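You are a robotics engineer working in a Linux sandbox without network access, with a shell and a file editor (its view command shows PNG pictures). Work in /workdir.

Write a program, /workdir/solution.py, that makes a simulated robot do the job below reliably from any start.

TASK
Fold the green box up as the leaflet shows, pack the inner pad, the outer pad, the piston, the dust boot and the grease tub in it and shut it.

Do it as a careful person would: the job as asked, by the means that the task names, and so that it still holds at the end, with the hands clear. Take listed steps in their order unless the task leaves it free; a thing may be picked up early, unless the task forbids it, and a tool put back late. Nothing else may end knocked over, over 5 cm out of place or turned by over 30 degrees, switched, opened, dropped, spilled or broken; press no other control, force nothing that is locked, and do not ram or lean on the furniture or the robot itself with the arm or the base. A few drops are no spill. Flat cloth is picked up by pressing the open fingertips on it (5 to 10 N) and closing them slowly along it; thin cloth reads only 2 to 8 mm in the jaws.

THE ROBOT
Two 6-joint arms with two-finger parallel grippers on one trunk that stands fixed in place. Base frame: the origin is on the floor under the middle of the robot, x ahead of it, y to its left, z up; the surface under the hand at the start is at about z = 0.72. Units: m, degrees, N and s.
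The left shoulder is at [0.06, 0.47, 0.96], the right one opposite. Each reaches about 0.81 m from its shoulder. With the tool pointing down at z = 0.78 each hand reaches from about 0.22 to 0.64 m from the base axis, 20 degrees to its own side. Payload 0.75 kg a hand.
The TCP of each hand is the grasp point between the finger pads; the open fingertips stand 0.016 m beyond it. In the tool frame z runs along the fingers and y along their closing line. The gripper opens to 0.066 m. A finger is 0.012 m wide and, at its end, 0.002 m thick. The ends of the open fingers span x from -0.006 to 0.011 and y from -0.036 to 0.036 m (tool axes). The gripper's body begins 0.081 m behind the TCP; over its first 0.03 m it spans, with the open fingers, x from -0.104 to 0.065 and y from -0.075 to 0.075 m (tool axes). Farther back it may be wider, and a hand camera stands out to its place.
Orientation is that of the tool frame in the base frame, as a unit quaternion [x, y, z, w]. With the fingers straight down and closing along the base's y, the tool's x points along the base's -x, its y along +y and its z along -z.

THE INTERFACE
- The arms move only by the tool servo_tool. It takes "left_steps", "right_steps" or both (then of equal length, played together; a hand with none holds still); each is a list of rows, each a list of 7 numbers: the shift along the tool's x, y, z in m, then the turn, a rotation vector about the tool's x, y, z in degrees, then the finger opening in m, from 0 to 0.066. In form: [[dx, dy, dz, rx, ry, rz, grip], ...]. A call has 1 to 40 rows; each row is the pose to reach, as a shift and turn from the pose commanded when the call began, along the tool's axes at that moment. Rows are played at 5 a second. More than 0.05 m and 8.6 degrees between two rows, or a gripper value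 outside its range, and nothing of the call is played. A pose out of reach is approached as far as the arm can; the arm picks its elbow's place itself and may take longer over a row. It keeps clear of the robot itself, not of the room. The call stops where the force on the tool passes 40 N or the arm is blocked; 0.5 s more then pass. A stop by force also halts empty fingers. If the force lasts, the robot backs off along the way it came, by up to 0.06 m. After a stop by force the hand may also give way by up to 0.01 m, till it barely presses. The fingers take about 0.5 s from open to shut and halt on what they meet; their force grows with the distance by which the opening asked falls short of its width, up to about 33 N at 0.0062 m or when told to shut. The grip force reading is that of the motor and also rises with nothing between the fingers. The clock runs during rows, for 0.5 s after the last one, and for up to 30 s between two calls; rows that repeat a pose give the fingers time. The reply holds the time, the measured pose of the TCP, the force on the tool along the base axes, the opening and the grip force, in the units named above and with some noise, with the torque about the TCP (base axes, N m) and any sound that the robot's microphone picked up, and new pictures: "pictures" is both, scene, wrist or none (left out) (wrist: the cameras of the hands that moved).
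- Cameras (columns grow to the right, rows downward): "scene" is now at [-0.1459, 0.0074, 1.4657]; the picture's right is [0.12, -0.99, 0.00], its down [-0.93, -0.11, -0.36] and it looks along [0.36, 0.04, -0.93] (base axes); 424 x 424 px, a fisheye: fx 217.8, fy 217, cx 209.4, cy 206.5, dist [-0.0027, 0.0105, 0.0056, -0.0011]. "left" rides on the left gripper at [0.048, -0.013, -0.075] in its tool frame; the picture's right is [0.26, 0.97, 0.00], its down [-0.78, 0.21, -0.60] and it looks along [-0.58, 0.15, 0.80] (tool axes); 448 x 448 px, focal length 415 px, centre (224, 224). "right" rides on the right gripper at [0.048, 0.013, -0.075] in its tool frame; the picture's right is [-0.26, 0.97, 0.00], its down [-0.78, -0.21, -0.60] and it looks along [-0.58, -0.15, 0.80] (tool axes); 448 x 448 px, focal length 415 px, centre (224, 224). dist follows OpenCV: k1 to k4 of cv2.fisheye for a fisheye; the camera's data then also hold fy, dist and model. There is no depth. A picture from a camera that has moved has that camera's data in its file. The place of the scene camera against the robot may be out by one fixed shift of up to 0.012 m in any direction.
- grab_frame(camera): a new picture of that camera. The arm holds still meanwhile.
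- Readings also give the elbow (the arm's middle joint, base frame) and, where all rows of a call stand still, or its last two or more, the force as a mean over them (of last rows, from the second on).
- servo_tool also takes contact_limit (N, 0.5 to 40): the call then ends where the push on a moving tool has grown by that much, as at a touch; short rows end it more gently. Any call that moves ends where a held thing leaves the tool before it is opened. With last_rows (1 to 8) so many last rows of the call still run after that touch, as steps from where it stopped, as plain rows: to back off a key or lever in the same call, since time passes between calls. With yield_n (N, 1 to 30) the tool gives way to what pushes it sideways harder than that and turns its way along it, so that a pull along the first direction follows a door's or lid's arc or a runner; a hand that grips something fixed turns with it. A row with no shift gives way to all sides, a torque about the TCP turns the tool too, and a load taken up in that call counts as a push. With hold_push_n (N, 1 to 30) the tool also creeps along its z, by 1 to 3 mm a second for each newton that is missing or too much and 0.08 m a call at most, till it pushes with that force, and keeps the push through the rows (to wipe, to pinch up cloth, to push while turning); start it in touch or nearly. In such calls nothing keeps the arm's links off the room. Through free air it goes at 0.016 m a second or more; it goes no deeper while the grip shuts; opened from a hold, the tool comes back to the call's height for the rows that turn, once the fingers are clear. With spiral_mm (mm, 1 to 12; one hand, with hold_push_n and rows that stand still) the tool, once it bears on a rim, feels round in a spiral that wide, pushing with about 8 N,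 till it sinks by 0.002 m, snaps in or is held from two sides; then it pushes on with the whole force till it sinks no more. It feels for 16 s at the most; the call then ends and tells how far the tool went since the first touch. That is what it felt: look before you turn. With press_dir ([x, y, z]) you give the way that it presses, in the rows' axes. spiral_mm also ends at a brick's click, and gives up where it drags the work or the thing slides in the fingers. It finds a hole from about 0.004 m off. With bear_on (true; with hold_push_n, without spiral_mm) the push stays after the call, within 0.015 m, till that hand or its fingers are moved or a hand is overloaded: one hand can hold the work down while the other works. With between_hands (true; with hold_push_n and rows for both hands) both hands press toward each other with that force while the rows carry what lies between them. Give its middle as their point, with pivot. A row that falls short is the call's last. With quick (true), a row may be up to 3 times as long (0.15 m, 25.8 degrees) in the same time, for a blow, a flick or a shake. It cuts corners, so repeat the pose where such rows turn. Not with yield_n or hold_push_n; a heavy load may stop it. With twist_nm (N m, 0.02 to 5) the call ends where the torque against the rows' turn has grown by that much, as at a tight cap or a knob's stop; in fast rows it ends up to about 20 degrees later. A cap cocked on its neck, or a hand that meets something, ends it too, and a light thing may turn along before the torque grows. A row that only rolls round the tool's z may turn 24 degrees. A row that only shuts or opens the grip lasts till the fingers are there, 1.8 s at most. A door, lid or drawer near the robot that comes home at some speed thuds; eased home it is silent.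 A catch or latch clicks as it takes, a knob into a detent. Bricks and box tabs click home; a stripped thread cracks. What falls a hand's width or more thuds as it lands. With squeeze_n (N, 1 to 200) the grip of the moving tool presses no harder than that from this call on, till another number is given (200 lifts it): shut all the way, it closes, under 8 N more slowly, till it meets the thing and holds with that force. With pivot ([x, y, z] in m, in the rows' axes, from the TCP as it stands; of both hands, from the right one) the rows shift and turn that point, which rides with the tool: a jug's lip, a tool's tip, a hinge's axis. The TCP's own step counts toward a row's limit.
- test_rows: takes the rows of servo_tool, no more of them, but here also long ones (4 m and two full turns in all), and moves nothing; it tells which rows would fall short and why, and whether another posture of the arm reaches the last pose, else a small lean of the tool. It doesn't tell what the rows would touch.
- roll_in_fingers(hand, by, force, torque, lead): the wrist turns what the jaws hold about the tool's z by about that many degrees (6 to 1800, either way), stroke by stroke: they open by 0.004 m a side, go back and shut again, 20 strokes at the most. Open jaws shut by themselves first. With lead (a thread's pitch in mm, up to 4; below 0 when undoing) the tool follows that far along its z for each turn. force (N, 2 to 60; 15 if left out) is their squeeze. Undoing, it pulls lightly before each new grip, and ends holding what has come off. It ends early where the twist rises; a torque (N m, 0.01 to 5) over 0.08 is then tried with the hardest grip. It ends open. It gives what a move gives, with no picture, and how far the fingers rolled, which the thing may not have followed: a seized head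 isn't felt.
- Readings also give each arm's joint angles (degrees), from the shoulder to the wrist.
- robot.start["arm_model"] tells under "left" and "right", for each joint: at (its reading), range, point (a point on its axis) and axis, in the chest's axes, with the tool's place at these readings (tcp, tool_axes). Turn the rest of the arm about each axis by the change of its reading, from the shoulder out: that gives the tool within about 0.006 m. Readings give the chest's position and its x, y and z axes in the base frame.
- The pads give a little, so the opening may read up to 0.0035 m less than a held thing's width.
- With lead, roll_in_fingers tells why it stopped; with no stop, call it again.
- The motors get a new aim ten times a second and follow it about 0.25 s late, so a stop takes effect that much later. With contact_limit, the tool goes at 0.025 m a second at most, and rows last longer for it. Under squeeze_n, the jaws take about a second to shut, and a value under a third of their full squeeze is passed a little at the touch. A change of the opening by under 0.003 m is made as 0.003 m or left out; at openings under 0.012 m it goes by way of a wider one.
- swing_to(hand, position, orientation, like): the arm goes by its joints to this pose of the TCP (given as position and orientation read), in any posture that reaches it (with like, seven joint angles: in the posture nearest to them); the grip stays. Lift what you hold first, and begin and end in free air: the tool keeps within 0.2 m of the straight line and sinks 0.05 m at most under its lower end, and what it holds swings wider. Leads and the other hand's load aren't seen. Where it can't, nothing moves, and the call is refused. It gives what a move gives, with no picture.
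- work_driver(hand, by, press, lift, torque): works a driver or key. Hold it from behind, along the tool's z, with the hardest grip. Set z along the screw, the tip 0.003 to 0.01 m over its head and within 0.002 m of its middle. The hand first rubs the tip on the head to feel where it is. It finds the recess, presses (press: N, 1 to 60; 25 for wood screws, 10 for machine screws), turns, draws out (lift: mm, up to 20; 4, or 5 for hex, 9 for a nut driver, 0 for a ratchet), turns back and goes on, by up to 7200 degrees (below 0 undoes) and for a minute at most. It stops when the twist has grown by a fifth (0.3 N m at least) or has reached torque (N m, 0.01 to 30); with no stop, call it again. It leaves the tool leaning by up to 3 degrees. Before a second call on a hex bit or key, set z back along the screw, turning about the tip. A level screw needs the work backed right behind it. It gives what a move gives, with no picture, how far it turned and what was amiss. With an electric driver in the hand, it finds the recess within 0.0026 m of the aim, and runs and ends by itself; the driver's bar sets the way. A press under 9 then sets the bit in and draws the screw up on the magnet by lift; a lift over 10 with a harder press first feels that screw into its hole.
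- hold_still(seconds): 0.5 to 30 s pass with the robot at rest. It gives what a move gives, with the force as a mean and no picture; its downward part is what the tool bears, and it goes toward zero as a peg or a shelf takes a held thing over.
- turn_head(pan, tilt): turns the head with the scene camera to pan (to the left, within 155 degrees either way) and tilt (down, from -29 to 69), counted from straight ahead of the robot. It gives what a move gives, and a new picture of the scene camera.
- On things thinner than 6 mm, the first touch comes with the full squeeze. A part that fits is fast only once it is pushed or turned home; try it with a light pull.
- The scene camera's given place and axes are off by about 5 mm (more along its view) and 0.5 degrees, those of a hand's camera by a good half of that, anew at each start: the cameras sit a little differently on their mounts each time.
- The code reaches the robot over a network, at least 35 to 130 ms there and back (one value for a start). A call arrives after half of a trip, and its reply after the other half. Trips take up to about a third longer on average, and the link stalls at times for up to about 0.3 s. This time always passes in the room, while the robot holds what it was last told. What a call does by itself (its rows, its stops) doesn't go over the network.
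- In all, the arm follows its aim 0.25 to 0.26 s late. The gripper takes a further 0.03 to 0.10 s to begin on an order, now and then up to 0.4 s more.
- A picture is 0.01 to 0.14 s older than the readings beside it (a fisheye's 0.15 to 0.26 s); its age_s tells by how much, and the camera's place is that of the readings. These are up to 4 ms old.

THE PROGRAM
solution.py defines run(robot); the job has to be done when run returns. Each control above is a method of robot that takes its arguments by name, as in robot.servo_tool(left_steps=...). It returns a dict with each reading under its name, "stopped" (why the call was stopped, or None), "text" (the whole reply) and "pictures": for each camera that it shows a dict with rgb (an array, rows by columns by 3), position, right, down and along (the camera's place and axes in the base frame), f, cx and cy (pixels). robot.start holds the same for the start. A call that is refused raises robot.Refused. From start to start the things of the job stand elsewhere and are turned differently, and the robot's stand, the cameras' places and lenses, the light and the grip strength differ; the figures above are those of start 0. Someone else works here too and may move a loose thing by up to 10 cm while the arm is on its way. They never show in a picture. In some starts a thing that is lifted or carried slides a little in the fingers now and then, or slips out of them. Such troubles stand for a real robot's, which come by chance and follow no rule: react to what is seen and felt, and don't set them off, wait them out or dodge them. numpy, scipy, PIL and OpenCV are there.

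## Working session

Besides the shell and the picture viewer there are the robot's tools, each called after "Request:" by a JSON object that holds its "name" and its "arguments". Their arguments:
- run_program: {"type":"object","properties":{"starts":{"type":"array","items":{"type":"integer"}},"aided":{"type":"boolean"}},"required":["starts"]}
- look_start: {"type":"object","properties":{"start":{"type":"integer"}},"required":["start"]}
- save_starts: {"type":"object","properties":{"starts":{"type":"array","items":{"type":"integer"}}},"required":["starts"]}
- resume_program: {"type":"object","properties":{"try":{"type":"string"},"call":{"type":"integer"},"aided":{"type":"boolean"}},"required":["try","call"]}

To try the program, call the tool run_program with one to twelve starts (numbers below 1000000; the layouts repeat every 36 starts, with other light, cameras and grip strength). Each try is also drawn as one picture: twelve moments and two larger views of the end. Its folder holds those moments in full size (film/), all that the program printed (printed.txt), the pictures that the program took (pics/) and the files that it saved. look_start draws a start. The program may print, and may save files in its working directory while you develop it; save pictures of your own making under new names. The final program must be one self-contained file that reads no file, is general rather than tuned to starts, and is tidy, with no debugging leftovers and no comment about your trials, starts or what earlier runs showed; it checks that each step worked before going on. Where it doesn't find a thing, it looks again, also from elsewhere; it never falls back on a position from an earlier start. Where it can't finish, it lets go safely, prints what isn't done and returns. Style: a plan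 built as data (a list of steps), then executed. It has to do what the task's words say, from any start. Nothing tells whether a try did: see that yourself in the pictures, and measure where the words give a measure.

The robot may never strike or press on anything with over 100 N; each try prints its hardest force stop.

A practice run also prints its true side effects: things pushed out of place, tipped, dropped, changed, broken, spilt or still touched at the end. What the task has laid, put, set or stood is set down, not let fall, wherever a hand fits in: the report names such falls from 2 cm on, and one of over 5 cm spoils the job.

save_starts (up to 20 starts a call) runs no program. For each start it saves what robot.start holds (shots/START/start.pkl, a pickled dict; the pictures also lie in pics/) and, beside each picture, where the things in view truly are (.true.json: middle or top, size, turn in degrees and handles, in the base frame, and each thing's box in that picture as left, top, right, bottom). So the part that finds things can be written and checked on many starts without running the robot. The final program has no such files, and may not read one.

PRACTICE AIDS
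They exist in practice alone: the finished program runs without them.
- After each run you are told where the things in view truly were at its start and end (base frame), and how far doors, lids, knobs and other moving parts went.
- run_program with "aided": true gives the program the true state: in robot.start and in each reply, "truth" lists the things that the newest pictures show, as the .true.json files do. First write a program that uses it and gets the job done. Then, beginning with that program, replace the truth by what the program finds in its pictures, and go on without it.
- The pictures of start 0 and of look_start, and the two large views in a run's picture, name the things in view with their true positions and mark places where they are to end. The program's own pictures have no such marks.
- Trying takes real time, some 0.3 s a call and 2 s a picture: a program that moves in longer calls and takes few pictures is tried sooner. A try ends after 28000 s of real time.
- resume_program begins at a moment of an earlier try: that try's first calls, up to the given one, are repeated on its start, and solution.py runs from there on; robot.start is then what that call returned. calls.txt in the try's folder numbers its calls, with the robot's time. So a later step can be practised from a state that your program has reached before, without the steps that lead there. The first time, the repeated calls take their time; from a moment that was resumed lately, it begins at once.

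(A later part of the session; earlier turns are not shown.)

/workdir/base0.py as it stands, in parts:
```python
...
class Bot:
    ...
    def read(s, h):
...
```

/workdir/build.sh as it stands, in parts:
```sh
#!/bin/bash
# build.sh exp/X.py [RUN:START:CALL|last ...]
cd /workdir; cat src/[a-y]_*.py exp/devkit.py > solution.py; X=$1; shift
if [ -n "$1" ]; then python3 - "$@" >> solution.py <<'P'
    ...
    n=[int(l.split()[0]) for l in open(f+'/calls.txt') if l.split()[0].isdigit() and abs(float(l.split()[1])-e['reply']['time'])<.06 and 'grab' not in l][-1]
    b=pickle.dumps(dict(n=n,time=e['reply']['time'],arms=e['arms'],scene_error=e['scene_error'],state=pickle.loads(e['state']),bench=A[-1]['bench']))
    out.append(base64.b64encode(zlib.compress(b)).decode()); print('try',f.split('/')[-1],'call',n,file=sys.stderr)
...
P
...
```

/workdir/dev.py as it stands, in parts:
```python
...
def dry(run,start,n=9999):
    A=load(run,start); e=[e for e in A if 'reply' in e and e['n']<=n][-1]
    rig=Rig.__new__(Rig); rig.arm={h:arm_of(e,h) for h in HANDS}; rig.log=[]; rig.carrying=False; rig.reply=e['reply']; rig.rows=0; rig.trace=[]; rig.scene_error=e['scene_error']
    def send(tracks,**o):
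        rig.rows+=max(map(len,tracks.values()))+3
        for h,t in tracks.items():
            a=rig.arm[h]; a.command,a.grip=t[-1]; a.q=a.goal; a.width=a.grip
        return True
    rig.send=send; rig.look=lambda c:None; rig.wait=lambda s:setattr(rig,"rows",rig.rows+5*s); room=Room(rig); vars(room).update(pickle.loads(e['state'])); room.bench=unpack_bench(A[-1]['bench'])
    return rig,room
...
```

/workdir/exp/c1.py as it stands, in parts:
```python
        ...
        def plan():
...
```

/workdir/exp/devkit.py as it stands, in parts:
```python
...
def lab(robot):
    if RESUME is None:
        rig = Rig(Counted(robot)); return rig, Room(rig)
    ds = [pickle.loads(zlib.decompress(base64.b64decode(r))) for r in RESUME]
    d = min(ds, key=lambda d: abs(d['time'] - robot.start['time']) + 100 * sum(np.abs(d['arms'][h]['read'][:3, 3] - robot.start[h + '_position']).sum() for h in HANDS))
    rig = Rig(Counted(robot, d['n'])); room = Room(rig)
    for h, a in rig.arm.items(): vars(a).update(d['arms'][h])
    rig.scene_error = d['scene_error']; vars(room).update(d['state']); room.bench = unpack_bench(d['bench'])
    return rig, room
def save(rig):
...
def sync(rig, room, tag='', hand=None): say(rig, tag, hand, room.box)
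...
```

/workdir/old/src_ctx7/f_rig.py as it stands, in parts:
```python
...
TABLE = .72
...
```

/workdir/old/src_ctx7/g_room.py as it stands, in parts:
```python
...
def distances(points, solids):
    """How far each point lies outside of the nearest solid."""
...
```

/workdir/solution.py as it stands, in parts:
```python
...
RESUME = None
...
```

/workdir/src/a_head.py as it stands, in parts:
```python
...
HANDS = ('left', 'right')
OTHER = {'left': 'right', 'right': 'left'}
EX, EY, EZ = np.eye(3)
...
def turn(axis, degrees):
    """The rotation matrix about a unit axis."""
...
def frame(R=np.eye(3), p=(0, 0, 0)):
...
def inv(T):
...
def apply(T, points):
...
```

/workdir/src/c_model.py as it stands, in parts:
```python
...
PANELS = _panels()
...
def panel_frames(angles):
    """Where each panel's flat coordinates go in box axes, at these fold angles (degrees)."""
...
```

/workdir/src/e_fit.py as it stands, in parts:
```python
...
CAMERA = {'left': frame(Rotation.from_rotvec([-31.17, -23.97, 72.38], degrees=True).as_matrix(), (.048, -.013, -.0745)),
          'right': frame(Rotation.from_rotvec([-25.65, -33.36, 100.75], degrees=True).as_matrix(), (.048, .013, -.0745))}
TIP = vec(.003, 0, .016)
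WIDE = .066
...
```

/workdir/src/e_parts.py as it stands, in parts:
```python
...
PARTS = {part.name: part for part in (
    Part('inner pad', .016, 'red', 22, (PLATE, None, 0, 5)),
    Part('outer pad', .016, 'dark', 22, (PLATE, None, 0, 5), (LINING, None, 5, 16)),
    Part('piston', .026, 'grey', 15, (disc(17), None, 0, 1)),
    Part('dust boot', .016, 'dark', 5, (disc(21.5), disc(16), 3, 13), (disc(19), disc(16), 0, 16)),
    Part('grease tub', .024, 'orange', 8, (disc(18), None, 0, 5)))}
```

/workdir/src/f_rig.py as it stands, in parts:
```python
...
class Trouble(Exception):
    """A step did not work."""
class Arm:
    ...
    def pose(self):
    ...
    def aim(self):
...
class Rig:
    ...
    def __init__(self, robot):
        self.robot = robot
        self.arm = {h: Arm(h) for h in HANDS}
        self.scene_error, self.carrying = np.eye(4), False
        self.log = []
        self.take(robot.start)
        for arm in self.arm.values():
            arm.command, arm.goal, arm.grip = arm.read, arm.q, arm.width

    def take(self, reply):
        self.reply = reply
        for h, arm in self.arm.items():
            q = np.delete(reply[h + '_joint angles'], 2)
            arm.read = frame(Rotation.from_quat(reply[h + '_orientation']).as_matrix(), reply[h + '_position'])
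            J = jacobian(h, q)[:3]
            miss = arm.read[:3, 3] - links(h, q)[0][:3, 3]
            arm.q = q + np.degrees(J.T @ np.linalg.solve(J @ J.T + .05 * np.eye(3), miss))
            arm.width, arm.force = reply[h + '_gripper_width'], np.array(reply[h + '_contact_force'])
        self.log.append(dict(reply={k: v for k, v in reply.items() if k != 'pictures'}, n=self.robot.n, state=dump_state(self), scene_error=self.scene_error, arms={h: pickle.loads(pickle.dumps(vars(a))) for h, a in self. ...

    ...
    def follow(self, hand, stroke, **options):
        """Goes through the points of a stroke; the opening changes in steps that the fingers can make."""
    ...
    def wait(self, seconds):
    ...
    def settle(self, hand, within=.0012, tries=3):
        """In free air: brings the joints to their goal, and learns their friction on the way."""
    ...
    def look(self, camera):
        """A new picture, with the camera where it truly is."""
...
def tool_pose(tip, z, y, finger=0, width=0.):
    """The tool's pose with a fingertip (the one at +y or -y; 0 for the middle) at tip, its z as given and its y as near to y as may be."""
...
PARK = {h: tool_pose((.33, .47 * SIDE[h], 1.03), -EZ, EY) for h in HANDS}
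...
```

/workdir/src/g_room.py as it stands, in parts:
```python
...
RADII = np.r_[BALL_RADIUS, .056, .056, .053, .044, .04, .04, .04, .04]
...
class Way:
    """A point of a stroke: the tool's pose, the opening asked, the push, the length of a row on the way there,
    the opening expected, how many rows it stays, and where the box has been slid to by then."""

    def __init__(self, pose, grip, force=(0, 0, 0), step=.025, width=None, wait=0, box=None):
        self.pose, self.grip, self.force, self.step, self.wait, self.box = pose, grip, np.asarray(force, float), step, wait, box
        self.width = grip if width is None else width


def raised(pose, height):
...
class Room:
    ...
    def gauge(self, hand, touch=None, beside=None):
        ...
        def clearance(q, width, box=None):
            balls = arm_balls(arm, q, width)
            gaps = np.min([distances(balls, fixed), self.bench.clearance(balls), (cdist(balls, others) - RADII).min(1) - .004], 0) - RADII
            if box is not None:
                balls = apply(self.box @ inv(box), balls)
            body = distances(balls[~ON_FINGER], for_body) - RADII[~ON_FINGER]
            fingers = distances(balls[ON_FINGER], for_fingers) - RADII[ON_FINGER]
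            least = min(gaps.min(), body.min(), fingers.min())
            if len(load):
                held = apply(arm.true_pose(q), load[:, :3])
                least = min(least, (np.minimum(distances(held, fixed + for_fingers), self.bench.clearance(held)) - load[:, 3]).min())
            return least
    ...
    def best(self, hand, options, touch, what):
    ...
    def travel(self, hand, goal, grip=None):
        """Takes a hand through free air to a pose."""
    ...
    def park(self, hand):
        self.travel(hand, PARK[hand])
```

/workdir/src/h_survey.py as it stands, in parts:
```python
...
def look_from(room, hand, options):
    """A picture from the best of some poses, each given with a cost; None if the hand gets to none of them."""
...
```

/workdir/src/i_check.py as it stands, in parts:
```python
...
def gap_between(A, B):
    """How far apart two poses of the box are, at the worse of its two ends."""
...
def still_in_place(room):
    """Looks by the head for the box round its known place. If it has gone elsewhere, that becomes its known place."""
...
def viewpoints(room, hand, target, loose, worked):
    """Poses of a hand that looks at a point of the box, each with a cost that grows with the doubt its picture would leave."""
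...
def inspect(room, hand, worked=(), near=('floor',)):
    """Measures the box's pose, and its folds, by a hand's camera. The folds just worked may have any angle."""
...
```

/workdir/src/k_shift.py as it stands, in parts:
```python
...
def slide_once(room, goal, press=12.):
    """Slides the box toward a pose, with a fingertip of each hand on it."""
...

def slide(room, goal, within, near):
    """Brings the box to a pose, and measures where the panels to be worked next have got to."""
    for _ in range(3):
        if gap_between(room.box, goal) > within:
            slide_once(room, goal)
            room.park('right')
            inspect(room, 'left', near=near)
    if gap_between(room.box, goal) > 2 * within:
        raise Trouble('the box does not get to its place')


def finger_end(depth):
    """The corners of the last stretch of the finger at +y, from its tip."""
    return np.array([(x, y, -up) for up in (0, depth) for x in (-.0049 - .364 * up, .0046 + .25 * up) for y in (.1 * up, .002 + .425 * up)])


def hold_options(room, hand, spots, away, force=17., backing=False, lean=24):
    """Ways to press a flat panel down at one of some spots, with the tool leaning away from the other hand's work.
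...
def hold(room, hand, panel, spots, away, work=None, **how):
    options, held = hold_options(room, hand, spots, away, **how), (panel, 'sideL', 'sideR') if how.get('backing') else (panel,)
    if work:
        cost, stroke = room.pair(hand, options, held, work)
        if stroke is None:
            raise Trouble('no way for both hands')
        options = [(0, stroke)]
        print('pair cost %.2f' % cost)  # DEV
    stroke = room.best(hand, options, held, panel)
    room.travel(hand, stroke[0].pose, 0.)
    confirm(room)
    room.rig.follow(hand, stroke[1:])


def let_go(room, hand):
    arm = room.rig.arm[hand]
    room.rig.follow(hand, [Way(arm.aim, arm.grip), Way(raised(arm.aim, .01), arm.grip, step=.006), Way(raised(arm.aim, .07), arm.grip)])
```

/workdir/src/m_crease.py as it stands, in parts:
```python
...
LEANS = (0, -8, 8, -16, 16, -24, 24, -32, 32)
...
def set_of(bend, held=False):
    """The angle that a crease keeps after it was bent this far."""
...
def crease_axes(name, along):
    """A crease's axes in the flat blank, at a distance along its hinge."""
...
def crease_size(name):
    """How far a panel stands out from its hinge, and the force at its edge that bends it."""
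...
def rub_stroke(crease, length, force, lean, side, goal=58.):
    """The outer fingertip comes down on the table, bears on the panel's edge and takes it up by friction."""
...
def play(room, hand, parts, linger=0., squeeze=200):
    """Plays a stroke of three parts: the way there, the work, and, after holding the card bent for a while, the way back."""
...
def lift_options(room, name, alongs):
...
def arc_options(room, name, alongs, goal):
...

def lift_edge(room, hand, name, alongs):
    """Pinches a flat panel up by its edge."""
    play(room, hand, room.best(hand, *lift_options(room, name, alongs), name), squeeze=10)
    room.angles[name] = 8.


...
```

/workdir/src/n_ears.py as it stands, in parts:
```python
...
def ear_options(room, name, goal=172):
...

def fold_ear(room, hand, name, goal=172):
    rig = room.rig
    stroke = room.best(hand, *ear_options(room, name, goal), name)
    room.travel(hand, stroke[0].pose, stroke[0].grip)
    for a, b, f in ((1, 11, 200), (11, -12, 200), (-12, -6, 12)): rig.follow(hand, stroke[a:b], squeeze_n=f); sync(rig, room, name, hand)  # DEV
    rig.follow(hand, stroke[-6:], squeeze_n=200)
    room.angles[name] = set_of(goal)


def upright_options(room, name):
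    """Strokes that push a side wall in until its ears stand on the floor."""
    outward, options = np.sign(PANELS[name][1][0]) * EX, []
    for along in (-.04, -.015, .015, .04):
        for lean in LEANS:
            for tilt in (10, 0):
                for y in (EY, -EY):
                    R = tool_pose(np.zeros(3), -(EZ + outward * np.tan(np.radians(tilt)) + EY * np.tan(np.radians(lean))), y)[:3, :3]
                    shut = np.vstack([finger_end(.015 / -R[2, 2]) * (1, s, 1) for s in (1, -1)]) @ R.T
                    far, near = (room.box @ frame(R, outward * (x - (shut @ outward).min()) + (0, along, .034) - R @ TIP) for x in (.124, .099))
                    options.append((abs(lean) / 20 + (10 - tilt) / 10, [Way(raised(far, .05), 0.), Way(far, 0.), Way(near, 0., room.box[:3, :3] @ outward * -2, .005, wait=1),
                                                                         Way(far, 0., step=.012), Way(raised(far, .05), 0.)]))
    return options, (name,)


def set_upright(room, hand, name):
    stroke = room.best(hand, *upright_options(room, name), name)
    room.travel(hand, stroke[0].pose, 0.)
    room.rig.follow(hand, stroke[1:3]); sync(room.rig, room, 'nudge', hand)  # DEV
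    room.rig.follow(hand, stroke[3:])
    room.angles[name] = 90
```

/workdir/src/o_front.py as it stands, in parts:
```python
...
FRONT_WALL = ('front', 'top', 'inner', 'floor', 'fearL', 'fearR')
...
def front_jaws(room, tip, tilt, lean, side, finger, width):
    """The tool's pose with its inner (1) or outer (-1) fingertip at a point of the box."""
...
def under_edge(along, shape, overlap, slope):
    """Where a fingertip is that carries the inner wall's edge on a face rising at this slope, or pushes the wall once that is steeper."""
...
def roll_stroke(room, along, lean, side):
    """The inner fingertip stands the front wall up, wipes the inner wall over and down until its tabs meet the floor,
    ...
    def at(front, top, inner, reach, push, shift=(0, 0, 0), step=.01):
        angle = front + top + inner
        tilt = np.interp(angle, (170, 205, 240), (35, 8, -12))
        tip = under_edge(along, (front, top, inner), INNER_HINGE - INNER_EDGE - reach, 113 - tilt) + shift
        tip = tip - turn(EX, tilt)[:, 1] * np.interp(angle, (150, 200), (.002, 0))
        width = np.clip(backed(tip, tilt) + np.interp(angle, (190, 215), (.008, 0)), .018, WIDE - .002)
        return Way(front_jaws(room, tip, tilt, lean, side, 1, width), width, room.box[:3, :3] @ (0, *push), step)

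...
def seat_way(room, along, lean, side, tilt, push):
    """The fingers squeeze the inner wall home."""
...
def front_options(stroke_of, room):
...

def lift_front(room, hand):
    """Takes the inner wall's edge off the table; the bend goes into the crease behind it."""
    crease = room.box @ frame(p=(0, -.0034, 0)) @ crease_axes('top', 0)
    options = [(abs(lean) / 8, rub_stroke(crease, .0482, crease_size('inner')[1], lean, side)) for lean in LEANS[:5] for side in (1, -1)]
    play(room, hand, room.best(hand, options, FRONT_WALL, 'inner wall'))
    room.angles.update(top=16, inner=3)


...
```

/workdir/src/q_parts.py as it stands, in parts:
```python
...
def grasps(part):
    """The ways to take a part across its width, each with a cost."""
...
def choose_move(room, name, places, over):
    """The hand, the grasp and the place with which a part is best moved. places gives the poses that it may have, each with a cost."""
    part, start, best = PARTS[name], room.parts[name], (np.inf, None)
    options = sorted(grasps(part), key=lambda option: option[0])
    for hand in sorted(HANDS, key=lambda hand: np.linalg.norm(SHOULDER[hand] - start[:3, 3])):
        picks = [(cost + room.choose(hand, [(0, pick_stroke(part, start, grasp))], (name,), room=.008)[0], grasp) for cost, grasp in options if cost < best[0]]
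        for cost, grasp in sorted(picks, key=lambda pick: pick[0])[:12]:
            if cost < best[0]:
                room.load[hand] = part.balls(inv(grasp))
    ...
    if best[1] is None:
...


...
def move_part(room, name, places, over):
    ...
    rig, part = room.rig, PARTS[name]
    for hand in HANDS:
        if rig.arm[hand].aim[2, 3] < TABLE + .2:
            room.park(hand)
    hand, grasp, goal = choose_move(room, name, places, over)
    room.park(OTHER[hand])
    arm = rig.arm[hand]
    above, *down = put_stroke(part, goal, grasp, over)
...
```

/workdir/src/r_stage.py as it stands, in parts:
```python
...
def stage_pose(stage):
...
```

View /workdir/v/a.png

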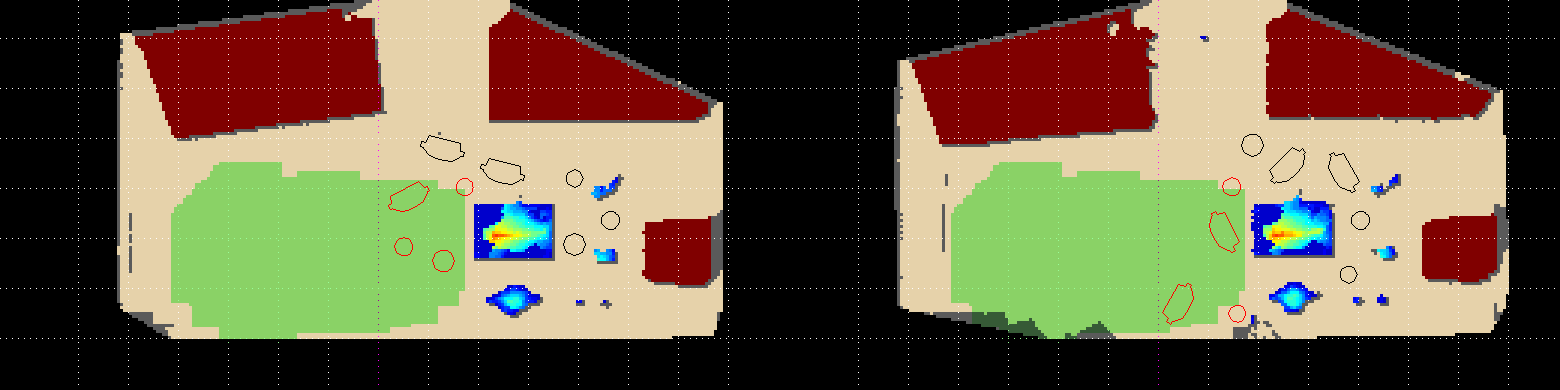

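```bash
cd /workdir; python3 - <<'E'
s=open('src/m_crease.py').read()
a=s.index('def lift_edge(')
s=s[:a]+'''def crease(room, name, spots, alongs, goal, linger, least):
    """The right hand holds the panel's neighbour at one of some spots. The left one bends the panel until it keeps the least angle."""
    if room.angles.get(name, 0.) >= least:
        return
    hold(room, 'right', PANELS[name][0], spots, -EY, [lift_options(room, name, alongs), arc_options(room, name, alongs, goal)])
    for _ in range(4):
        if room.angles.get(name, 0.) < 4:
            play(room, 'left', room.best('left', *lift_options(room, name, alongs), name), squeeze=10)
            room.angles[name] = 12.
        else:
            play(room, 'left', room.best('left', *arc_options(room, name, alongs, goal), name), linger)
            room.angles[name] = set_of(goal, linger > 4)
        inspect(room, 'left', (name,))
        if room.angles[name] >= least:
            return let_go(room, 'right')
    raise Trouble(f'it stands at {room.angles[name]:.0f} degrees')


'''
open('src/m_crease.py','w').write(s)

s=open('src/k_shift.py').read()
s=s.replace('''    options, held = hold_options(room, hand, spots, away, **how), (panel, 'sideL', 'sideR') if how.get('backing') else (panel,)
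''','''    """Presses a panel down in the way that leaves the other hand most room for its work."""
    room.park(OTHER[hand])
    options, held = hold_options(room, hand, spots, away, **how), (panel, 'sideL', 'sideR') if how.get('backing') else (panel,)
''').replace('''    arm = room.rig.arm[hand]
    room.rig.follow(hand, [Way(arm.aim, arm.grip), Way(raised(arm.aim, .01), arm.grip, step=.006), Way(raised(arm.aim, .07), arm.grip)])
''','''    """Ends a hold."""
    arm = room.rig.arm[hand]
    room.park(OTHER[hand])
    room.rig.follow(hand, [Way(arm.aim, arm.grip), Way(raised(arm.aim, .01), arm.grip, step=.006), Way(raised(arm.aim, .07), arm.grip)])
    room.park(hand)
''')
open('src/k_shift.py','w').write(s)

s=open('src/g_room.py').read()
s=s.replace('''        self.travel(hand, PARK[hand])''','''        if self.rig.arm[hand].astray or np.linalg.norm(self.rig.arm[hand].aim - PARK[hand]) > .01:
            self.travel(hand, PARK[hand])

''')
open('src/g_room.py','w').write(s)

s=open('src/n_ears.py').read()
a=s.index('def fold_ear('); b=s.index('def upright_options(')
s=s[:a]+'''def fold_ear(room, name, least=74):
    """One hand holds the floor and backs the side wall, and the other takes the ear round."""
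    if room.angles.get(name, 0.) >= least:
        return
    side, (x, y, _) = PANELS[name][0], np.sign(PANELS[name][1])
    hand = 'left' if y > 0 else 'right'
    room.angles[side] = 84.
    hold(room, OTHER[hand], 'floor', [(x * .1045, -y * far) for far in (.055, .04, .028, .015)], -y * EY, [ear_options(room, name)], backing=True)
    for _ in range(2):
        stroke = room.best(hand, *ear_options(room, name), name)
        room.travel(hand, stroke[0].pose, stroke[0].grip)
        if room.rig.follow(hand, stroke[1:-12]) and room.rig.follow(hand, stroke[-12:-6], squeeze_n=12):
            sync(room.rig, room, name, hand)  # DEV
            room.rig.follow(hand, stroke[-6:], squeeze_n=200)
        back_off(room, hand)
        room.angles[name] = 90.
        inspect(room, hand, (name,))
        if room.angles[name] >= least:
            return let_go(room, OTHER[hand])
    raise Trouble(f'it stands at {room.angles[name]:.0f} degrees')


'''+s[b:]
a=s.index('def set_upright(')
s=s[:a]+'''def set_upright(room, name, least=87):
    """A side wall stays where it is left, within some degrees, and must not lean out when the inner wall comes down over its ear."""
    if room.angles[name] < 90:
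        hold(room, 'left', 'floor', [(0, .04), (0, 0)], EY, [upright_options(room, name)])
        stroke = room.best('right', *upright_options(room, name), name)
        room.travel('right', stroke[0].pose, 0.)
        room.rig.follow('right', stroke[1:])
        room.angles[name] = 91.
        inspect(room, 'right', (name,))
        let_go(room, 'left')
    if room.angles[name] < least:
        raise Trouble(f'it stands at {room.angles[name]:.0f} degrees')


'''
open('src/n_ears.py','w').write(s)

s=open('src/k_shift.py').read()
s+='''def back_off(room, hand):
    """Takes a hand that is still low up out of its work."""
    arm = room.rig.arm[hand]
    height = apply(arm.pose, TIP)[2] - TABLE
    if height < .065:
        opening = min(WIDE, arm.width + .012) if arm.grip + .001 < arm.width else arm.grip
        room.rig.follow(hand, [Way(arm.aim, opening, wait=3), Way(raised(arm.aim, .08 - height), opening, step=.012)], squeeze_n=200)


'''
open('src/k_shift.py','w').write(s)

s=open('src/o_front.py').read()
a=s.index('def lift_front(')
s=s[:a]+'''def lift_front(room):
    """Takes the inner wall's edge off the table; the bend goes into the crease behind it."""
    crease = room.box @ frame(p=(0, -.0034, 0)) @ crease_axes('top', 0)
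    options = [(abs(lean) / 8, rub_stroke(crease, .0482, crease_size('inner')[1], lean, side)) for lean in LEANS[:5] for side in (1, -1)]
    play(room, 'right', room.best('right', options, FRONT_WALL, 'inner wall'))
    room.angles.update(top=16., inner=3.)
    inspect(room, 'right', ('top',))


def raise_front(room):
    stroke = room.best('right', front_options(scoop_stroke, room), FRONT_WALL, 'front wall')
    room.travel('right', stroke[0].pose, stroke[0].grip)
    room.rig.follow('right', stroke[:2])
    room.rig.settle('right')
    room.rig.follow('right', stroke[2:])
    back_off(room, 'right')
    room.angles.update(front=35., top=15., inner=3.)
    inspect(room, 'right', ('front', 'top'))


def roll_over(room):
    """Rolls the inner wall over, and pinches it until its creases have given way."""
    rig = room.rig
    options = [(abs(lean) / 20 + abs(along) * 10, roll_stroke(room, along, lean, side) + [seat_way(room, along, lean, side, tilt, (2, -3)) for tilt in (-12, -5)])
               for along in (0, -.02, .02) for lean in LEANS[:7] for side in (1, -1)]
    above, *roll, pinch, again = room.best('right', options, FRONT_WALL, 'inner wall')
    room.travel('right', above.pose, above.grip)
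    rolled = rig.follow('right', roll, squeeze_n=200)
    sync(rig, room, 'roll', 'right')  # DEV
    if rolled and rig.follow('right', [pinch]):
        rig.wait(9)
        rig.follow('right', [again])
        rig.wait(4)
        sync(rig, room, 'pinch', 'right')  # DEV
        rig.follow('right', [Way(again.pose, .035, wait=2), Way(raised(again.pose, .1), .035)])
    back_off(room, 'right')
    room.angles.update(front=90., top=72., inner=107.)
    inspect(room, 'right', ('top',))


def seat_tabs(room):
    """Pinches the double wall lightly and pushes it down, until its tabs click into their slots."""
    rig = room.rig
    poses = [room.box @ tool_pose((0, -.0733, .02), turn(EX, -3) @ -EZ, side * EY) for side in (1, -1)]
    above, down = room.best('right', [(0, [Way(raised(pose, .07), .03), Way(pose, .03)]) for pose in poses], FRONT_WALL, 'inner wall')
    room.travel('right', above.pose, .03)
    rig.follow('right', [down])
    rig.settle('right')
    for squeeze, pushes in ((7, (0, 0, 8, 16)), (14, (0, 12, 24))):
        for push in pushes:
            if room.clicks() < 2:
                rig.follow('right', [Way(down.pose, 0., -EZ * push, wait=7)], squeeze_n=squeeze)
                sync(rig, room, 'seat', 'right')  # DEV
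    rig.follow('right', [Way(rig.arm['right'].pose, .03, wait=2), above], squeeze_n=200)
    room.angles.update(front=89., top=80., inner=100.)
    inspect(room, 'right', near=('front',))


def fold_front(room):
    """The left hand holds the floor, and the right one takes the front wall on from where it stands."""
    if room.clicks() >= 2:
        return
    hold(room, 'left', 'floor', [(0, .055), (0, .04)], EY, lean=34)
    for _ in range(7):
        front, top, inner = (room.angles.get(name, 0.) for name in FRONT)
        if front + top + inner > 240:
            seat_tabs(room)
        elif front > 22:
            roll_over(room)
        elif under_edge(0, (front, top, inner), 0, 0)[2] > .005:
            raise_front(room)
        else:
            lift_front(room)
        if room.clicks() >= 2:
            return let_go(room, 'left')
    raise Trouble('the tabs have not clicked')


'''
s=s.replace("return Way(front_jaws(room, tip, tilt, lean, side, 1, width), width, room.box[:3, :3] @ (0, *push), step)","return Way(front_jaws(room, tip, tilt, lean, side, 1, width), width, room.box[:3, :3] @ (0, *push), step, wait=int(front > 85))")
s=s.replace("room.clicks()","room.rig.clicks").replace("if room.rig.clicks < 2:\n                rig","if rig.clicks < 2:\n                rig")
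open('src/o_front.py','w').write(s)

s=open('src/f_rig.py').read()
s=s.replace("self.scene_error, self.carrying = np.eye(4), False","self.scene_error, self.carrying, self.clicks = np.eye(4), False, 0")
s=s.replace("""        self.reply = reply
        for h, arm""","""        self.reply = reply
        self.clicks += str(reply.get('heard')).count('click')
        for h, arm""").replace("scene_error=self.scene_error,","scene_error=self.scene_error, clicks=self.clicks,")
open('src/f_rig.py','w').write(s)
s=open('build.sh').read().replace("scene_error=e['scene_error'],","scene_error=e['scene_error'],clicks=e.get('clicks',0),"); open('build.sh','w').write(s)
s=open('exp/devkit.py').read().replace("rig.scene_error = d['scene_error'];","rig.scene_error = d['scene_error']; rig.clicks = d['clicks'];"); open('exp/devkit.py','w').write(s)
s=open('dev.py').read().replace("rig.carrying=False;","rig.carrying=False; rig.clicks=e.get('clicks',0);"); open('dev.py','w').write(s)

s=open('src/p_lid.py').read()
s+='''    rig.follow(hand, home[4:])
    for h in HANDS: room.park(h)
    room.angles.update(back=88, lid=92, flap=88)
    rig.look('scene'); sync(rig, room, 'END')  # DEV


'''
open('src/p_lid.py','w').write(s)
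E
cat > src/s_plan.py <<'E'
# ---------------------------------------------------------------- the plan

SLOT_OF = {'inner pad': (-.04, -.021), 'outer pad': (-.034, .035), 'piston': (.066, .004), 'dust boot': (.03, -.024), 'grease tub': (.036, .036)}
# what is to be done, the stage at which it is done, how, and with what
PLAN = [
    ('find the blank', None, get_bearings, ()),
    ('find the parts', None, survey, ()),
    *((f'clear the {name} out of the way', None, set_aside, (name,)) for name in PARTS),
    ('fold the right side up', 'side', crease, ('sideR', [(-.04, -.055), (-.02, -.055)], (-.05, -.03), 158, 9, 86)),
    ('fold the left side up', 'ears', crease, ('sideL', [(.02, -.05), (.04, -.055)], (.05, .03), 158, 9, 86)),
    ('fold the left back ear in', 'ears', fold_ear, ('bearL',)),
    ('fold the left front ear in', 'ears', fold_ear, ('fearL',)),
    ('stand the left side upright', 'ears', set_upright, ('sideL',)),
    ('fold the right back ear in', 'front', fold_ear, ('bearR',)),
    ('fold the right front ear in', 'front', fold_ear, ('fearR',)),
    ('stand the right side upright', 'front', set_upright, ('sideR',)),
    ('fold the front wall up and roll the inner wall over', 'front', fold_front, ()),
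    ('fold the left lid wing up', 'wings', crease, ('wingL', [(.04, .18), (0, .18)], (.03, .015), 154, 9, 84)),
    ('fold the right lid wing up', 'wings', crease, ('wingR', [(-.04, .185), (0, .185)], (-.03, -.015), 154, 9, 84)),
    ('fold the lid flap up', 'wings', crease, ('flap', [(-.06, .185), (-.03, .185)], (.06, .03), 125, 0, 50)),
    *((f'pack the {name}', 'lid', pack, (name, SLOT_OF[name])) for name in PARTS),
    ('shut the lid', 'lid', shut_lid, ()),
]


def hands_clear(room):
    """Takes both hands out of their work, the higher one first."""
    for hand in sorted(HANDS, key=lambda hand: -room.rig.arm[hand].pose[2, 3]):
        back_off(room, hand)
        room.park(hand)


def carry_out(room, step):
    """Does a step of the plan; after a trouble it looks at the box anew and tries again. Tells whether it is done."""
    what, stage, action, arguments = step
    for attempt in range(4):
        try:
            if attempt:
                hands_clear(room)
            if attempt and room.bench is not None and room.rig.calibrated:
                still_in_place(room)
                inspect(room, 'left')
            if stage:
                slide(room, stage, .005 if attempt else .012)
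            action(room, *arguments)
            return True
        except (Trouble, room.rig.robot.Refused) as trouble:
            print(f'{what}: {trouble}')
    return False


E
python3 - <<'E'
s=open('/workdir/src/k_shift.py').read()
a=s.index('def slide(room'); b=s.index('def finger_end(')
s=s[:a]+'''def slide(room, stage, within):
    """Brings the box to a stage if it is not within reach of that, and measures where it has got to."""
    goal = stage_pose(stage)
    for limit in (within, .005, .008):
        if gap_between(room.box, goal) < limit:
            return
        slide_once(room, goal)
        room.park('right')
        inspect(room, 'left', near=('lid',) if stage == 'wings' else ('floor',))
    if gap_between(room.box, goal) > .015:
        raise Trouble('the box does not get to its place')


'''+s[b:]
open('/workdir/src/k_shift.py','w').write(s)
s=open('/workdir/src/f_rig.py').read()
s=s.replace("self.scene_error, self.carrying, self.clicks = np.eye(4), False, 0","self.scene_error, self.carrying, self.clicks = np.eye(4), False, 0")
open('/workdir/src/f_rig.py','w').write(s)
s=open('/workdir/src/s_plan.py').read().replace("if attempt and room.bench is not None and room.rig.calibrated:","if attempt and action is not get_bearings:")
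open('/workdir/src/s_plan.py','w').write(s)
E
cat > exp/full.py <<'E'
FIRST, LAST = None, 99
def run(robot):
    rig, room = lab(robot)
    try:
        for k in range(getattr(room, 'step', 0 if RESUME is None else 2) if FIRST is None else FIRST, min(LAST + 1, len(PLAN))):
            room.step = k; print(f'== {k} {PLAN[k][0]} | call {rig.robot.n} t {rig.reply["time"]:.0f}')
            if not carry_out(room, PLAN[k]): print('GAVE UP'); break
            room.step = k + 1; rig.wait(.5)
    except Exception as e:
        import traceback; traceback.print_exc()
    save(rig)
E
cat > /tmp/d1.py <<'E'
import sys; sys.path.insert(0,'/workdir')
import dev; from dev import *
import time
def fake(room,name,places,over):
    h,g,p=choose_move(room,name,places,over); room.parts[name]=p
def insp(room,hand,worked=(),near=('floor',)):
    loose = {name: 4. for name, angle in room.angles.items() if abs(angle) > 2} | {name: 8. for name in worked}
    frames = panel_frames(room.angles); t=time.time()
    target = apply(room.box, np.mean([apply(frames[name], (*PANELS[name][3].mean(0), 0)) for name in worked or near], 0))
    o=viewpoints(room,hand,target,loose,worked); room.rig.look=lambda c:1; ok=look_from(room,hand,o); print('   inspect',worked,len(o),ok,room.note,(room.rig.arm[hand].aim@CAMERA[hand])[:3,2].round(2),'%.1fs'%(time.time()-t))
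    if room.angles.get('top')==80: room.rig.clicks=2
dev.move_part=fake; dev.confirm=lambda r:None; dev.inspect=insp; dev.still_in_place=lambda r:True
rig,room=dry(65,int(sys.argv[1]))
class R: Refused=KeyboardInterrupt
rig.robot=R
for st in PLAN[2:]:
    print('==',st[0],rig.rows//5)
    if not carry_out(room,st): break
E
python3 /tmp/d1.py 0 2>&1 | cut -c1-170
```

```text
== clear the inner pad out of the way 0
inner pad right cost 2.81 z [-0.08  0.16 -0.98] [ 0.48  -0.061] -> [ 0.532 -0.248] 75
== clear the outer pad out of the way 0
== clear the piston out of the way 0
piston right cost 0.46 z [ 0.  0. -1.] [ 0.503 -0.172] -> [ 0.52  -0.392] 0
== clear the dust boot out of the way 0
dust boot right cost 0.93 z [ 0.  0. -1.] [ 0.355 -0.13 ] -> [ 0.388 -0.392] -30
== clear the grease tub out of the way 0
grease tub right cost 0.86 z [ 0.  0. -1.] [ 0.384 -0.051] -> [ 0.436 -0.464] -30
== fold the right side up 0
box right [ 0.11  0.17 -0.98] cost 0.40 slack 14 gap 69 q [60. 49. 62. -4. 55.  4.]
box left [ 0.  0. -1.] cost 0.00 slack 18 gap 79 q [ 21.  16. 123.  -3.  39.  -4.]
slide {'left': [0.0, 0.0], 'right': [0.0, 0.0]}
   inspect () 58 1 cost 2.18 slack 33 gap 56 q [ 52.  12. 118.  11.  42.  13.] [ 0.53 -0.31 -0.79] 0.5s
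pair cost 0.11
floor right [ 0.    0.41 -0.91] cost 0.03 slack 19 gap 52 q [60. 43. 76. 15. 40. 50.]
sideR left [-0.06  0.   -1.  ] cost 0.04 slack 16 gap 18 q [ 37.  47.  66.  -1.  67. -54.]
   inspect ('sideR',) 49 1 cost 3.12 slack 25 gap 48 q [ 34.  45.  72.   7.  67. -47.] [ 0.16 -0.59 -0.79] 0.4s
sideR left [-0.09  0.   -1.  ] cost 0.01 slack 15 gap 15 q [ 36.  50.  64.   0.  69. -55.]
   inspect ('sideR',) 52 1 cost 2.74 slack 41 gap 88 q [ 32.  29.  85.   7.  70. -48.] [ 0.16 -0.59 -0.79] 0.4s
== fold the left side up 67
box right [ 0.  0. -1.] cost 0.00 slack 18 gap 59 q [56. 45. 69. -4. 64.  6.]
box left [ 0.  0. -1.] cost 0.00 slack 21 gap 64 q [ 32.  19. 118.  -3.  41.   0.]
slide {'left': [0.0, 0.0], 'right': [0.0, 0.0]}
   inspect () 51 1 cost 2.18 slack 40 gap 106 q [ 50.  23. 100.   9.  49.  13.] [ 0.53 -0.31 -0.79] 0.4s
pair cost 0.31
floor right [ 0.    0.52 -0.86] cost 0.04 slack 14 gap 39 q [45. 48. 69. 28. 43. 27.]
sideL left [ 0.06  0.   -1.  ] cost 0.02 slack 21 gap 20 q [ 59.  29. 100.  -7.  47. -28.]
   inspect ('sideL',) 59 1 cost 2.92 slack 35 gap 29 q [ 60.  26. 107.  -5.  44. -31.] [ 0.16 -0.59 -0.79] 0.4s
sideL left [ 0.09  0.   -1.  ] cost 0.00 slack 28 gap 15 q [ 60.  30. 102.  -9.  44. -26.]
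   inspect ('sideL',) 57 1 cost 2.58 slack 39 gap 41 q [ 57.  25. 103.  -5.  48. -34.] [ 0.16 -0.59 -0.79] 0.5s
== fold the left back ear in 133
pair cost 3.66
floor right [ 0.    0.29 -0.96] cost 0.03 slack 17 gap 15 q [58. 48. 65.  8. 51. 54.]
bearL left [-0.   -0.53 -0.85] cost 2.49 slack 13 gap 17 q [  42.   15.  132.   65.   24. -109.]
   inspect ('bearL',) 60 1 cost 3.07 slack 37 gap 55 q [ 40.  33.  90.   4.  69. -79.] [-0.31 -0.53 -0.79] 0.5s
== fold the left front ear in 166
pair cost 3.97
floor left [ 0.   -0.29 -0.96] cost 0.18 slack 19 gap 12 q [50. 32. 96. 14. 39. 38.]
fearL right [-0.12  0.53 -0.84] cost 2.65 slack 18 gap 17 q [ 53.  27. 109.  48.  31. -79.]
   inspect ('fearL',) 49 1 cost 2.87 slack 23 gap 50 q [  51.   47.   61.   -2.   71. -113.] [-0.53  0.31 -0.79] 0.4s
== stand the left side upright 199
pair cost 0.06
floor left [ 0.   -0.41 -0.91] cost 0.01 slack 23 gap 20 q [39. 35. 92. 26. 40. 19.]
sideL right [ 0.17  0.   -0.98] cost 0.05 slack 14 gap 22 q [ 71.  49.  59. -14.  67.  75.]
   inspect ('sideL',) 44 1 cost 2.65 slack 30 gap 43 q [69. 40. 78.  4. 48. 55.] [ 0.59  0.16 -0.79] 0.4s
== fold the right back ear in 223
box right [ 0.  0. -1.] cost 0.00 slack 19 gap 48 q [48. 44. 71. -3. 63. -2.]
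box left [ 0.  0. -1.] cost 0.00 slack 21 gap 62 q [ 34.  29. 100.  -3.  49.  -2.]
slide {'left': [0.0, 0.0], 'right': [0.0, 0.0]}
   inspect () 56 1 cost 2.22 slack 23 gap 34 q [ 58.  12. 121.  27.  32.  21.] [ 0.53 -0.31 -0.79] 0.5s
pair cost 3.89
floor right [ 0.    0.41 -0.91] cost 1.60 slack 11 gap 10 q [ 53.  49.  65.  16.  47. 134.]
bearR left [-0.13 -0.27 -0.95] cost 0.85 slack 24 gap 15 q [ 31.  39.  81.  18.  58. -70.]
   inspect ('bearR',) 58 1 cost 2.78 slack 25 gap 55 q [  49.   45.   52.  -24.   92. -110.] [-0.34 -0.   -0.94] 0.5s
== fold the right front ear in 276
pair cost 3.14
floor left [ 0.   -0.29 -0.96] cost 0.20 slack 24 gap 12 q [46. 36. 88. 14. 43. 35.]
fearR right [-0.12  0.53 -0.84] cost 1.81 slack 13 gap 17 q [ 38.  48.  70.  34.  53. -73.]
   inspect ('fearR',) 48 1 cost 2.87 slack 21 gap 60 q [ 46.  49.  58.   4.  79. -61.] [-0.16  0.59 -0.79] 0.4s
== stand the right side upright 306
pair cost 3.91
floor left [ 0.   -0.29 -0.96] cost 0.02 slack 17 gap 24 q [ 50.  27. 105.  16.  35.  36.]
sideR right [ 0.    0.53 -0.85] cost 3.65 slack 9 gap 18 q [46. 56. 52. 25. 50. 34.]
   inspect ('sideR',) 36 1 cost 2.72 slack 20 gap 53 q [41. 50. 69. 63. 45. 82.] [-0.17  0.3  -0.94] 0.3s
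== fold the front wall up and roll the inner wall over 331
floor left [ 0.   -0.56 -0.83] cost 0.01 slack 14 gap 22 q [ 42.  24. 118.  60.  26. -13.]
inner wall right [ 0.    0.07 -1.  ] cost 0.03 slack 22 gap 54 q [55. 32. 94. -1. 50. 54.]
   inspect ('top',) 58 1 cost 4.91 slack 22 gap 28 q [ 60.  25. 110.  10.  31.  40.] [ 0.59  0.16 -0.79] 0.5s
front wall right [-0.14  0.58 -0.8 ] cost 1.63 slack 22 gap 10 q [ 40.  23. 119.  58.  36. -11.]
   inspect ('front', 'top') 56 1 cost 6.13 slack 31 gap 26 q [36. 39. 94. 61. 66. 37.] [-0.17  0.3  -0.94] 0.5s
inner wall right [ 0.    0.57 -0.82] cost 1.58 slack 9 gap 11 q [ 41.  18. 127.  66.  26. -19.]
   inspect ('top',) 52 1 cost 6.70 slack 32 gap 69 q [57. 27. 94. 25. 41. 69.] [ 0.34 -0.   -0.94] 0.5s
inner wall right [ 0.   -0.05 -1.  ] cost 0.00 slack 17 gap 30 q [61. 46. 63. -5. 72. 63.]
   inspect () 53 1 cost 2.38 slack 17 gap 32 q [68. 53. 51. -5. 86. 70.] [ 0.53 -0.31 -0.79] 0.5s
== fold the left lid wing up 426
box right [ 0.12  0.17 -0.98] cost 1.61 slack 15 gap 18 q [65. 49. 64. -6. 55. 11.]
fold the left lid wing up: the left hand cannot get at the box
   inspect () 56 1 cost 2.40 slack 46 gap 69 q [ 33.  24. 111.  47.  63. -23.] [ 0.16 -0.59 -0.79] 0.5s
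box right [ 0.12  0.17 -0.98] cost 1.61 slack 15 gap 18 q [65. 49. 64. -6. 55. 11.]
fold the left lid wing up: the left hand cannot get at the box
   inspect () 56 1 cost 2.40 slack 46 gap 69 q [ 33.  24. 111.  47.  63. -23.] [ 0.16 -0.59 -0.79] 0.5s
box right [ 0.12  0.17 -0.98] cost 1.61 slack 15 gap 18 q [65. 49. 64. -6. 55. 11.]
fold the left lid wing up: the left hand cannot get at the box
   inspect () 56 1 cost 2.40 slack 46 gap 69 q [ 33.  24. 111.  47.  63. -23.] [ 0.16 -0.59 -0.79] 0.5s
box right [ 0.12  0.17 -0.98] cost 1.61 slack 15 gap 18 q [65. 49. 64. -6. 55. 11.]
fold the left lid wing up: the left hand cannot get at the box
```

```bash
cd /workdir; python3 - <<'E'
s=open('src/g_room.py').read()
s=s.replace('''            gaps = np.min([distances(balls, fixed), self.bench.clearance(balls), (cdist(balls, others) - RADII).min(1) - .004], 0) - RADII
            if box is not None:
                balls = apply(self.box @ inv(box), balls)
''','''            gaps = np.minimum(distances(balls, fixed), self.bench.clearance(balls))
            if box is not None:
                balls = apply(self.box @ inv(box), balls)
            gaps = np.minimum(gaps, (cdist(balls, others) - RADII).min(1) - .004) - RADII
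''').replace("and where the box has been slid to by then.","and where the box, with the other hand on it, has been slid to by then.")
open('src/g_room.py','w').write(s)
E
python3 /tmp/d1.py 0 2>&1 | cut -c1-130 | sed -n '/left lid wing/,$p' | grep -v '^   insp\|^slide'; python3 /tmp/d1.py 17 2>&1 | grep -i 'cannot\|no way\|no hand\|free way\|Error\|^== shut'
```

```text
== fold the left lid wing up 426
box right [ 0.12  0.17 -0.98] cost 1.61 slack 15 gap 18 q [65. 49. 64. -6. 55. 11.]
box left [ 0.  0. -1.] cost 0.00 slack 20 gap 33 q [ 42.  19. 118.  -3.  41.  -3.]
pair cost 3.30
lid right [ 0.    0.62 -0.79] cost 0.98 slack 10 gap 18 q [52. 52. 64. 34. 37. 29.]
wingL left [ 0.06 -0.14 -0.99] cost 1.09 slack 15 gap 14 q [ 55.  23. 113.   1.  34. 142.]
wingL left [ 0.09 -0.14 -0.99] cost 0.51 slack 14 gap 14 q [ 57.  24. 114.  -2.  31. -33.]
== fold the right lid wing up 501
pair cost 4.03
lid right [ 0.    0.41 -0.91] cost 1.47 slack 10 gap 11 q [  59.   53.   57.   13.   49. -128.]
wingR left [-0.06 -0.14 -0.99] cost 1.49 slack 12 gap 15 q [ 35.  52.  58.   6.  67. -58.]
wingR left [-0.08 -0.28 -0.96] cost 0.99 slack 14 gap 15 q [ 32.  51.  63.  16.  62. 114.]
== fold the lid flap up 561
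pair cost 2.55
lid right [ 0.    0.41 -0.91] cost 1.50 slack 12 gap 10 q [  61.   51.   62.   13.   46. -127.]
flap left [ 0.14 -0.06 -0.99] cost 1.03 slack 16 gap 18 q [38. 35. 90. -6. 45. 40.]
flap left [ 0.   -0.09 -1.  ] cost 0.02 slack 22 gap 16 q [35. 39. 85.  2. 52. 32.]
== pack the inner pad 608
box right [ 0.  0. -1.] cost 1.20 slack 17 gap 30 q [48. 40. 79. -3. 59. -3.]
box left [ 0.  0. -1.] cost 0.03 slack 20 gap 33 q [50. 43. 73. -3. 62. 47.]
pack the inner pad: no hand can move the inner pad
inner pad right cost 3.82 z [-0.04 -0.17 -0.98] [ 0.532 -0.248] -> [ 0.3   -0.031] 0
== pack the outer pad 634
pack the outer pad: no hand can move the outer pad
pack the outer pad: no hand can move the outer pad
pack the outer pad: no hand can move the outer pad
pack the outer pad: no hand can move the outer pad
pack the inner pad: no hand can move the inner pad
pack the outer pad: no hand can move the outer pad
pack the outer pad: no hand can move the outer pad
pack the outer pad: no hand can move the outer pad
pack the outer pad: no hand can move the outer pad
```

```bash
cd /workdir; python3 - <<'E'
s=open('src/q_parts.py').read()
s=s.replace('''    for hand in HANDS:
        if rig.arm[hand].aim[2, 3] < TABLE + .2:
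            room.park(hand)
    hand, grasp, goal = choose_move(room, name, places, over)
    room.park(OTHER[hand])
''','''    hand, grasp, goal = choose_move(room, name, places, over)
''').replace('''    options = sorted(grasps(part), key=lambda option: option[0])
''','''    options = sorted(grasps(part), key=lambda option: option[0])
    for hand in HANDS:
        room.park(hand)
''')
open('src/q_parts.py','w').write(s)
E
python3 /tmp/d1.py 0 2>&1 | cut -c1-130 | sed -n '/pack the inner/,$p' | grep -v '^   insp\|^slide' | head -40; ./build.sh exp/full.py
```

```text
== pack the inner pad 608
box right [ 0.  0. -1.] cost 1.20 slack 17 gap 30 q [48. 40. 79. -3. 59. -3.]
box left [ 0.  0. -1.] cost 0.03 slack 20 gap 33 q [50. 43. 73. -3. 62. 47.]
inner pad right cost 1.45 z [-0.  0. -1.] [ 0.532 -0.248] -> [ 0.3   -0.027] 0
== pack the outer pad 630
outer pad right cost 8.36 z [ 0.14  0.14 -0.98] [ 0.578 -0.128] -> [0.306 0.029] 180
== pack the piston 630
piston right cost 0.70 z [ 0.15  0.09 -0.98] [ 0.52  -0.392] -> [ 0.406 -0.006] 0
== pack the dust boot 630
dust boot right cost 2.95 z [ 0.  0. -1.] [ 0.388 -0.392] -> [ 0.37 -0.03] -45
== pack the grease tub 630
grease tub right cost 2.35 z [-0.45 -0.12 -0.88] [ 0.436 -0.464] -> [0.376 0.026] 135
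== shut the lid 630
front wall right [ 0.    0.71 -0.71] cost 0.04 slack 22 gap 13 q [ 37.  20. 121.  75.  34.  63.]
lid left [ 0.   -0.47 -0.88] cost 0.04 slack 17 gap 44 q [ 15.  17. 134.  51.  33.  58.]
lid left [ 0.   -0.77 -0.64] cost 0.02 slack 22 gap 16 q [  1.  28. 134.  73.  51.  22.]
flap right [ 0.    0.36 -0.93] cost 0.04 slack 21 gap 36 q [ 45.  25. 111.  25.  31. 113.]
Traceback (most recent call last):
  File "/tmp/d1.py", line 18, in <module>
    if not carry_out(room,st): break
           ~~~~~~~~~^^^^^^^^^
  File "/workdir/src/s_plan.py", line 45, in carry_out
    action(room, *arguments)
    ~~~~~~^^^^^^^^^^^^^^^^^^
  File "/workdir/src/p_lid.py", line 100, in shut_lid
    rig.follow(hand, home[4:])
    ~~~~~~~~~~^^^^^^^^^^^^^^^^
  File "/workdir/src/f_rig.py", line 189, in follow
    return self.send({hand: rows}, **options)
           ~~~~~~~~~^^^^^^^^^^^^^^^^^^^^^^^^^
  File "/workdir/dev.py", line 36, in send
    a=rig.arm[h]; a.command,a.grip=t[-1]; a.q=a.goal; a.width=a.grip
                                   ~^^^^
IndexError: list index out of range
```

```bash
cd /workdir; sed -i '/rig.follow(hand, home\[4:\])/d' src/p_lid.py; ./build.sh exp/full.py
```

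```text
(no output)
```

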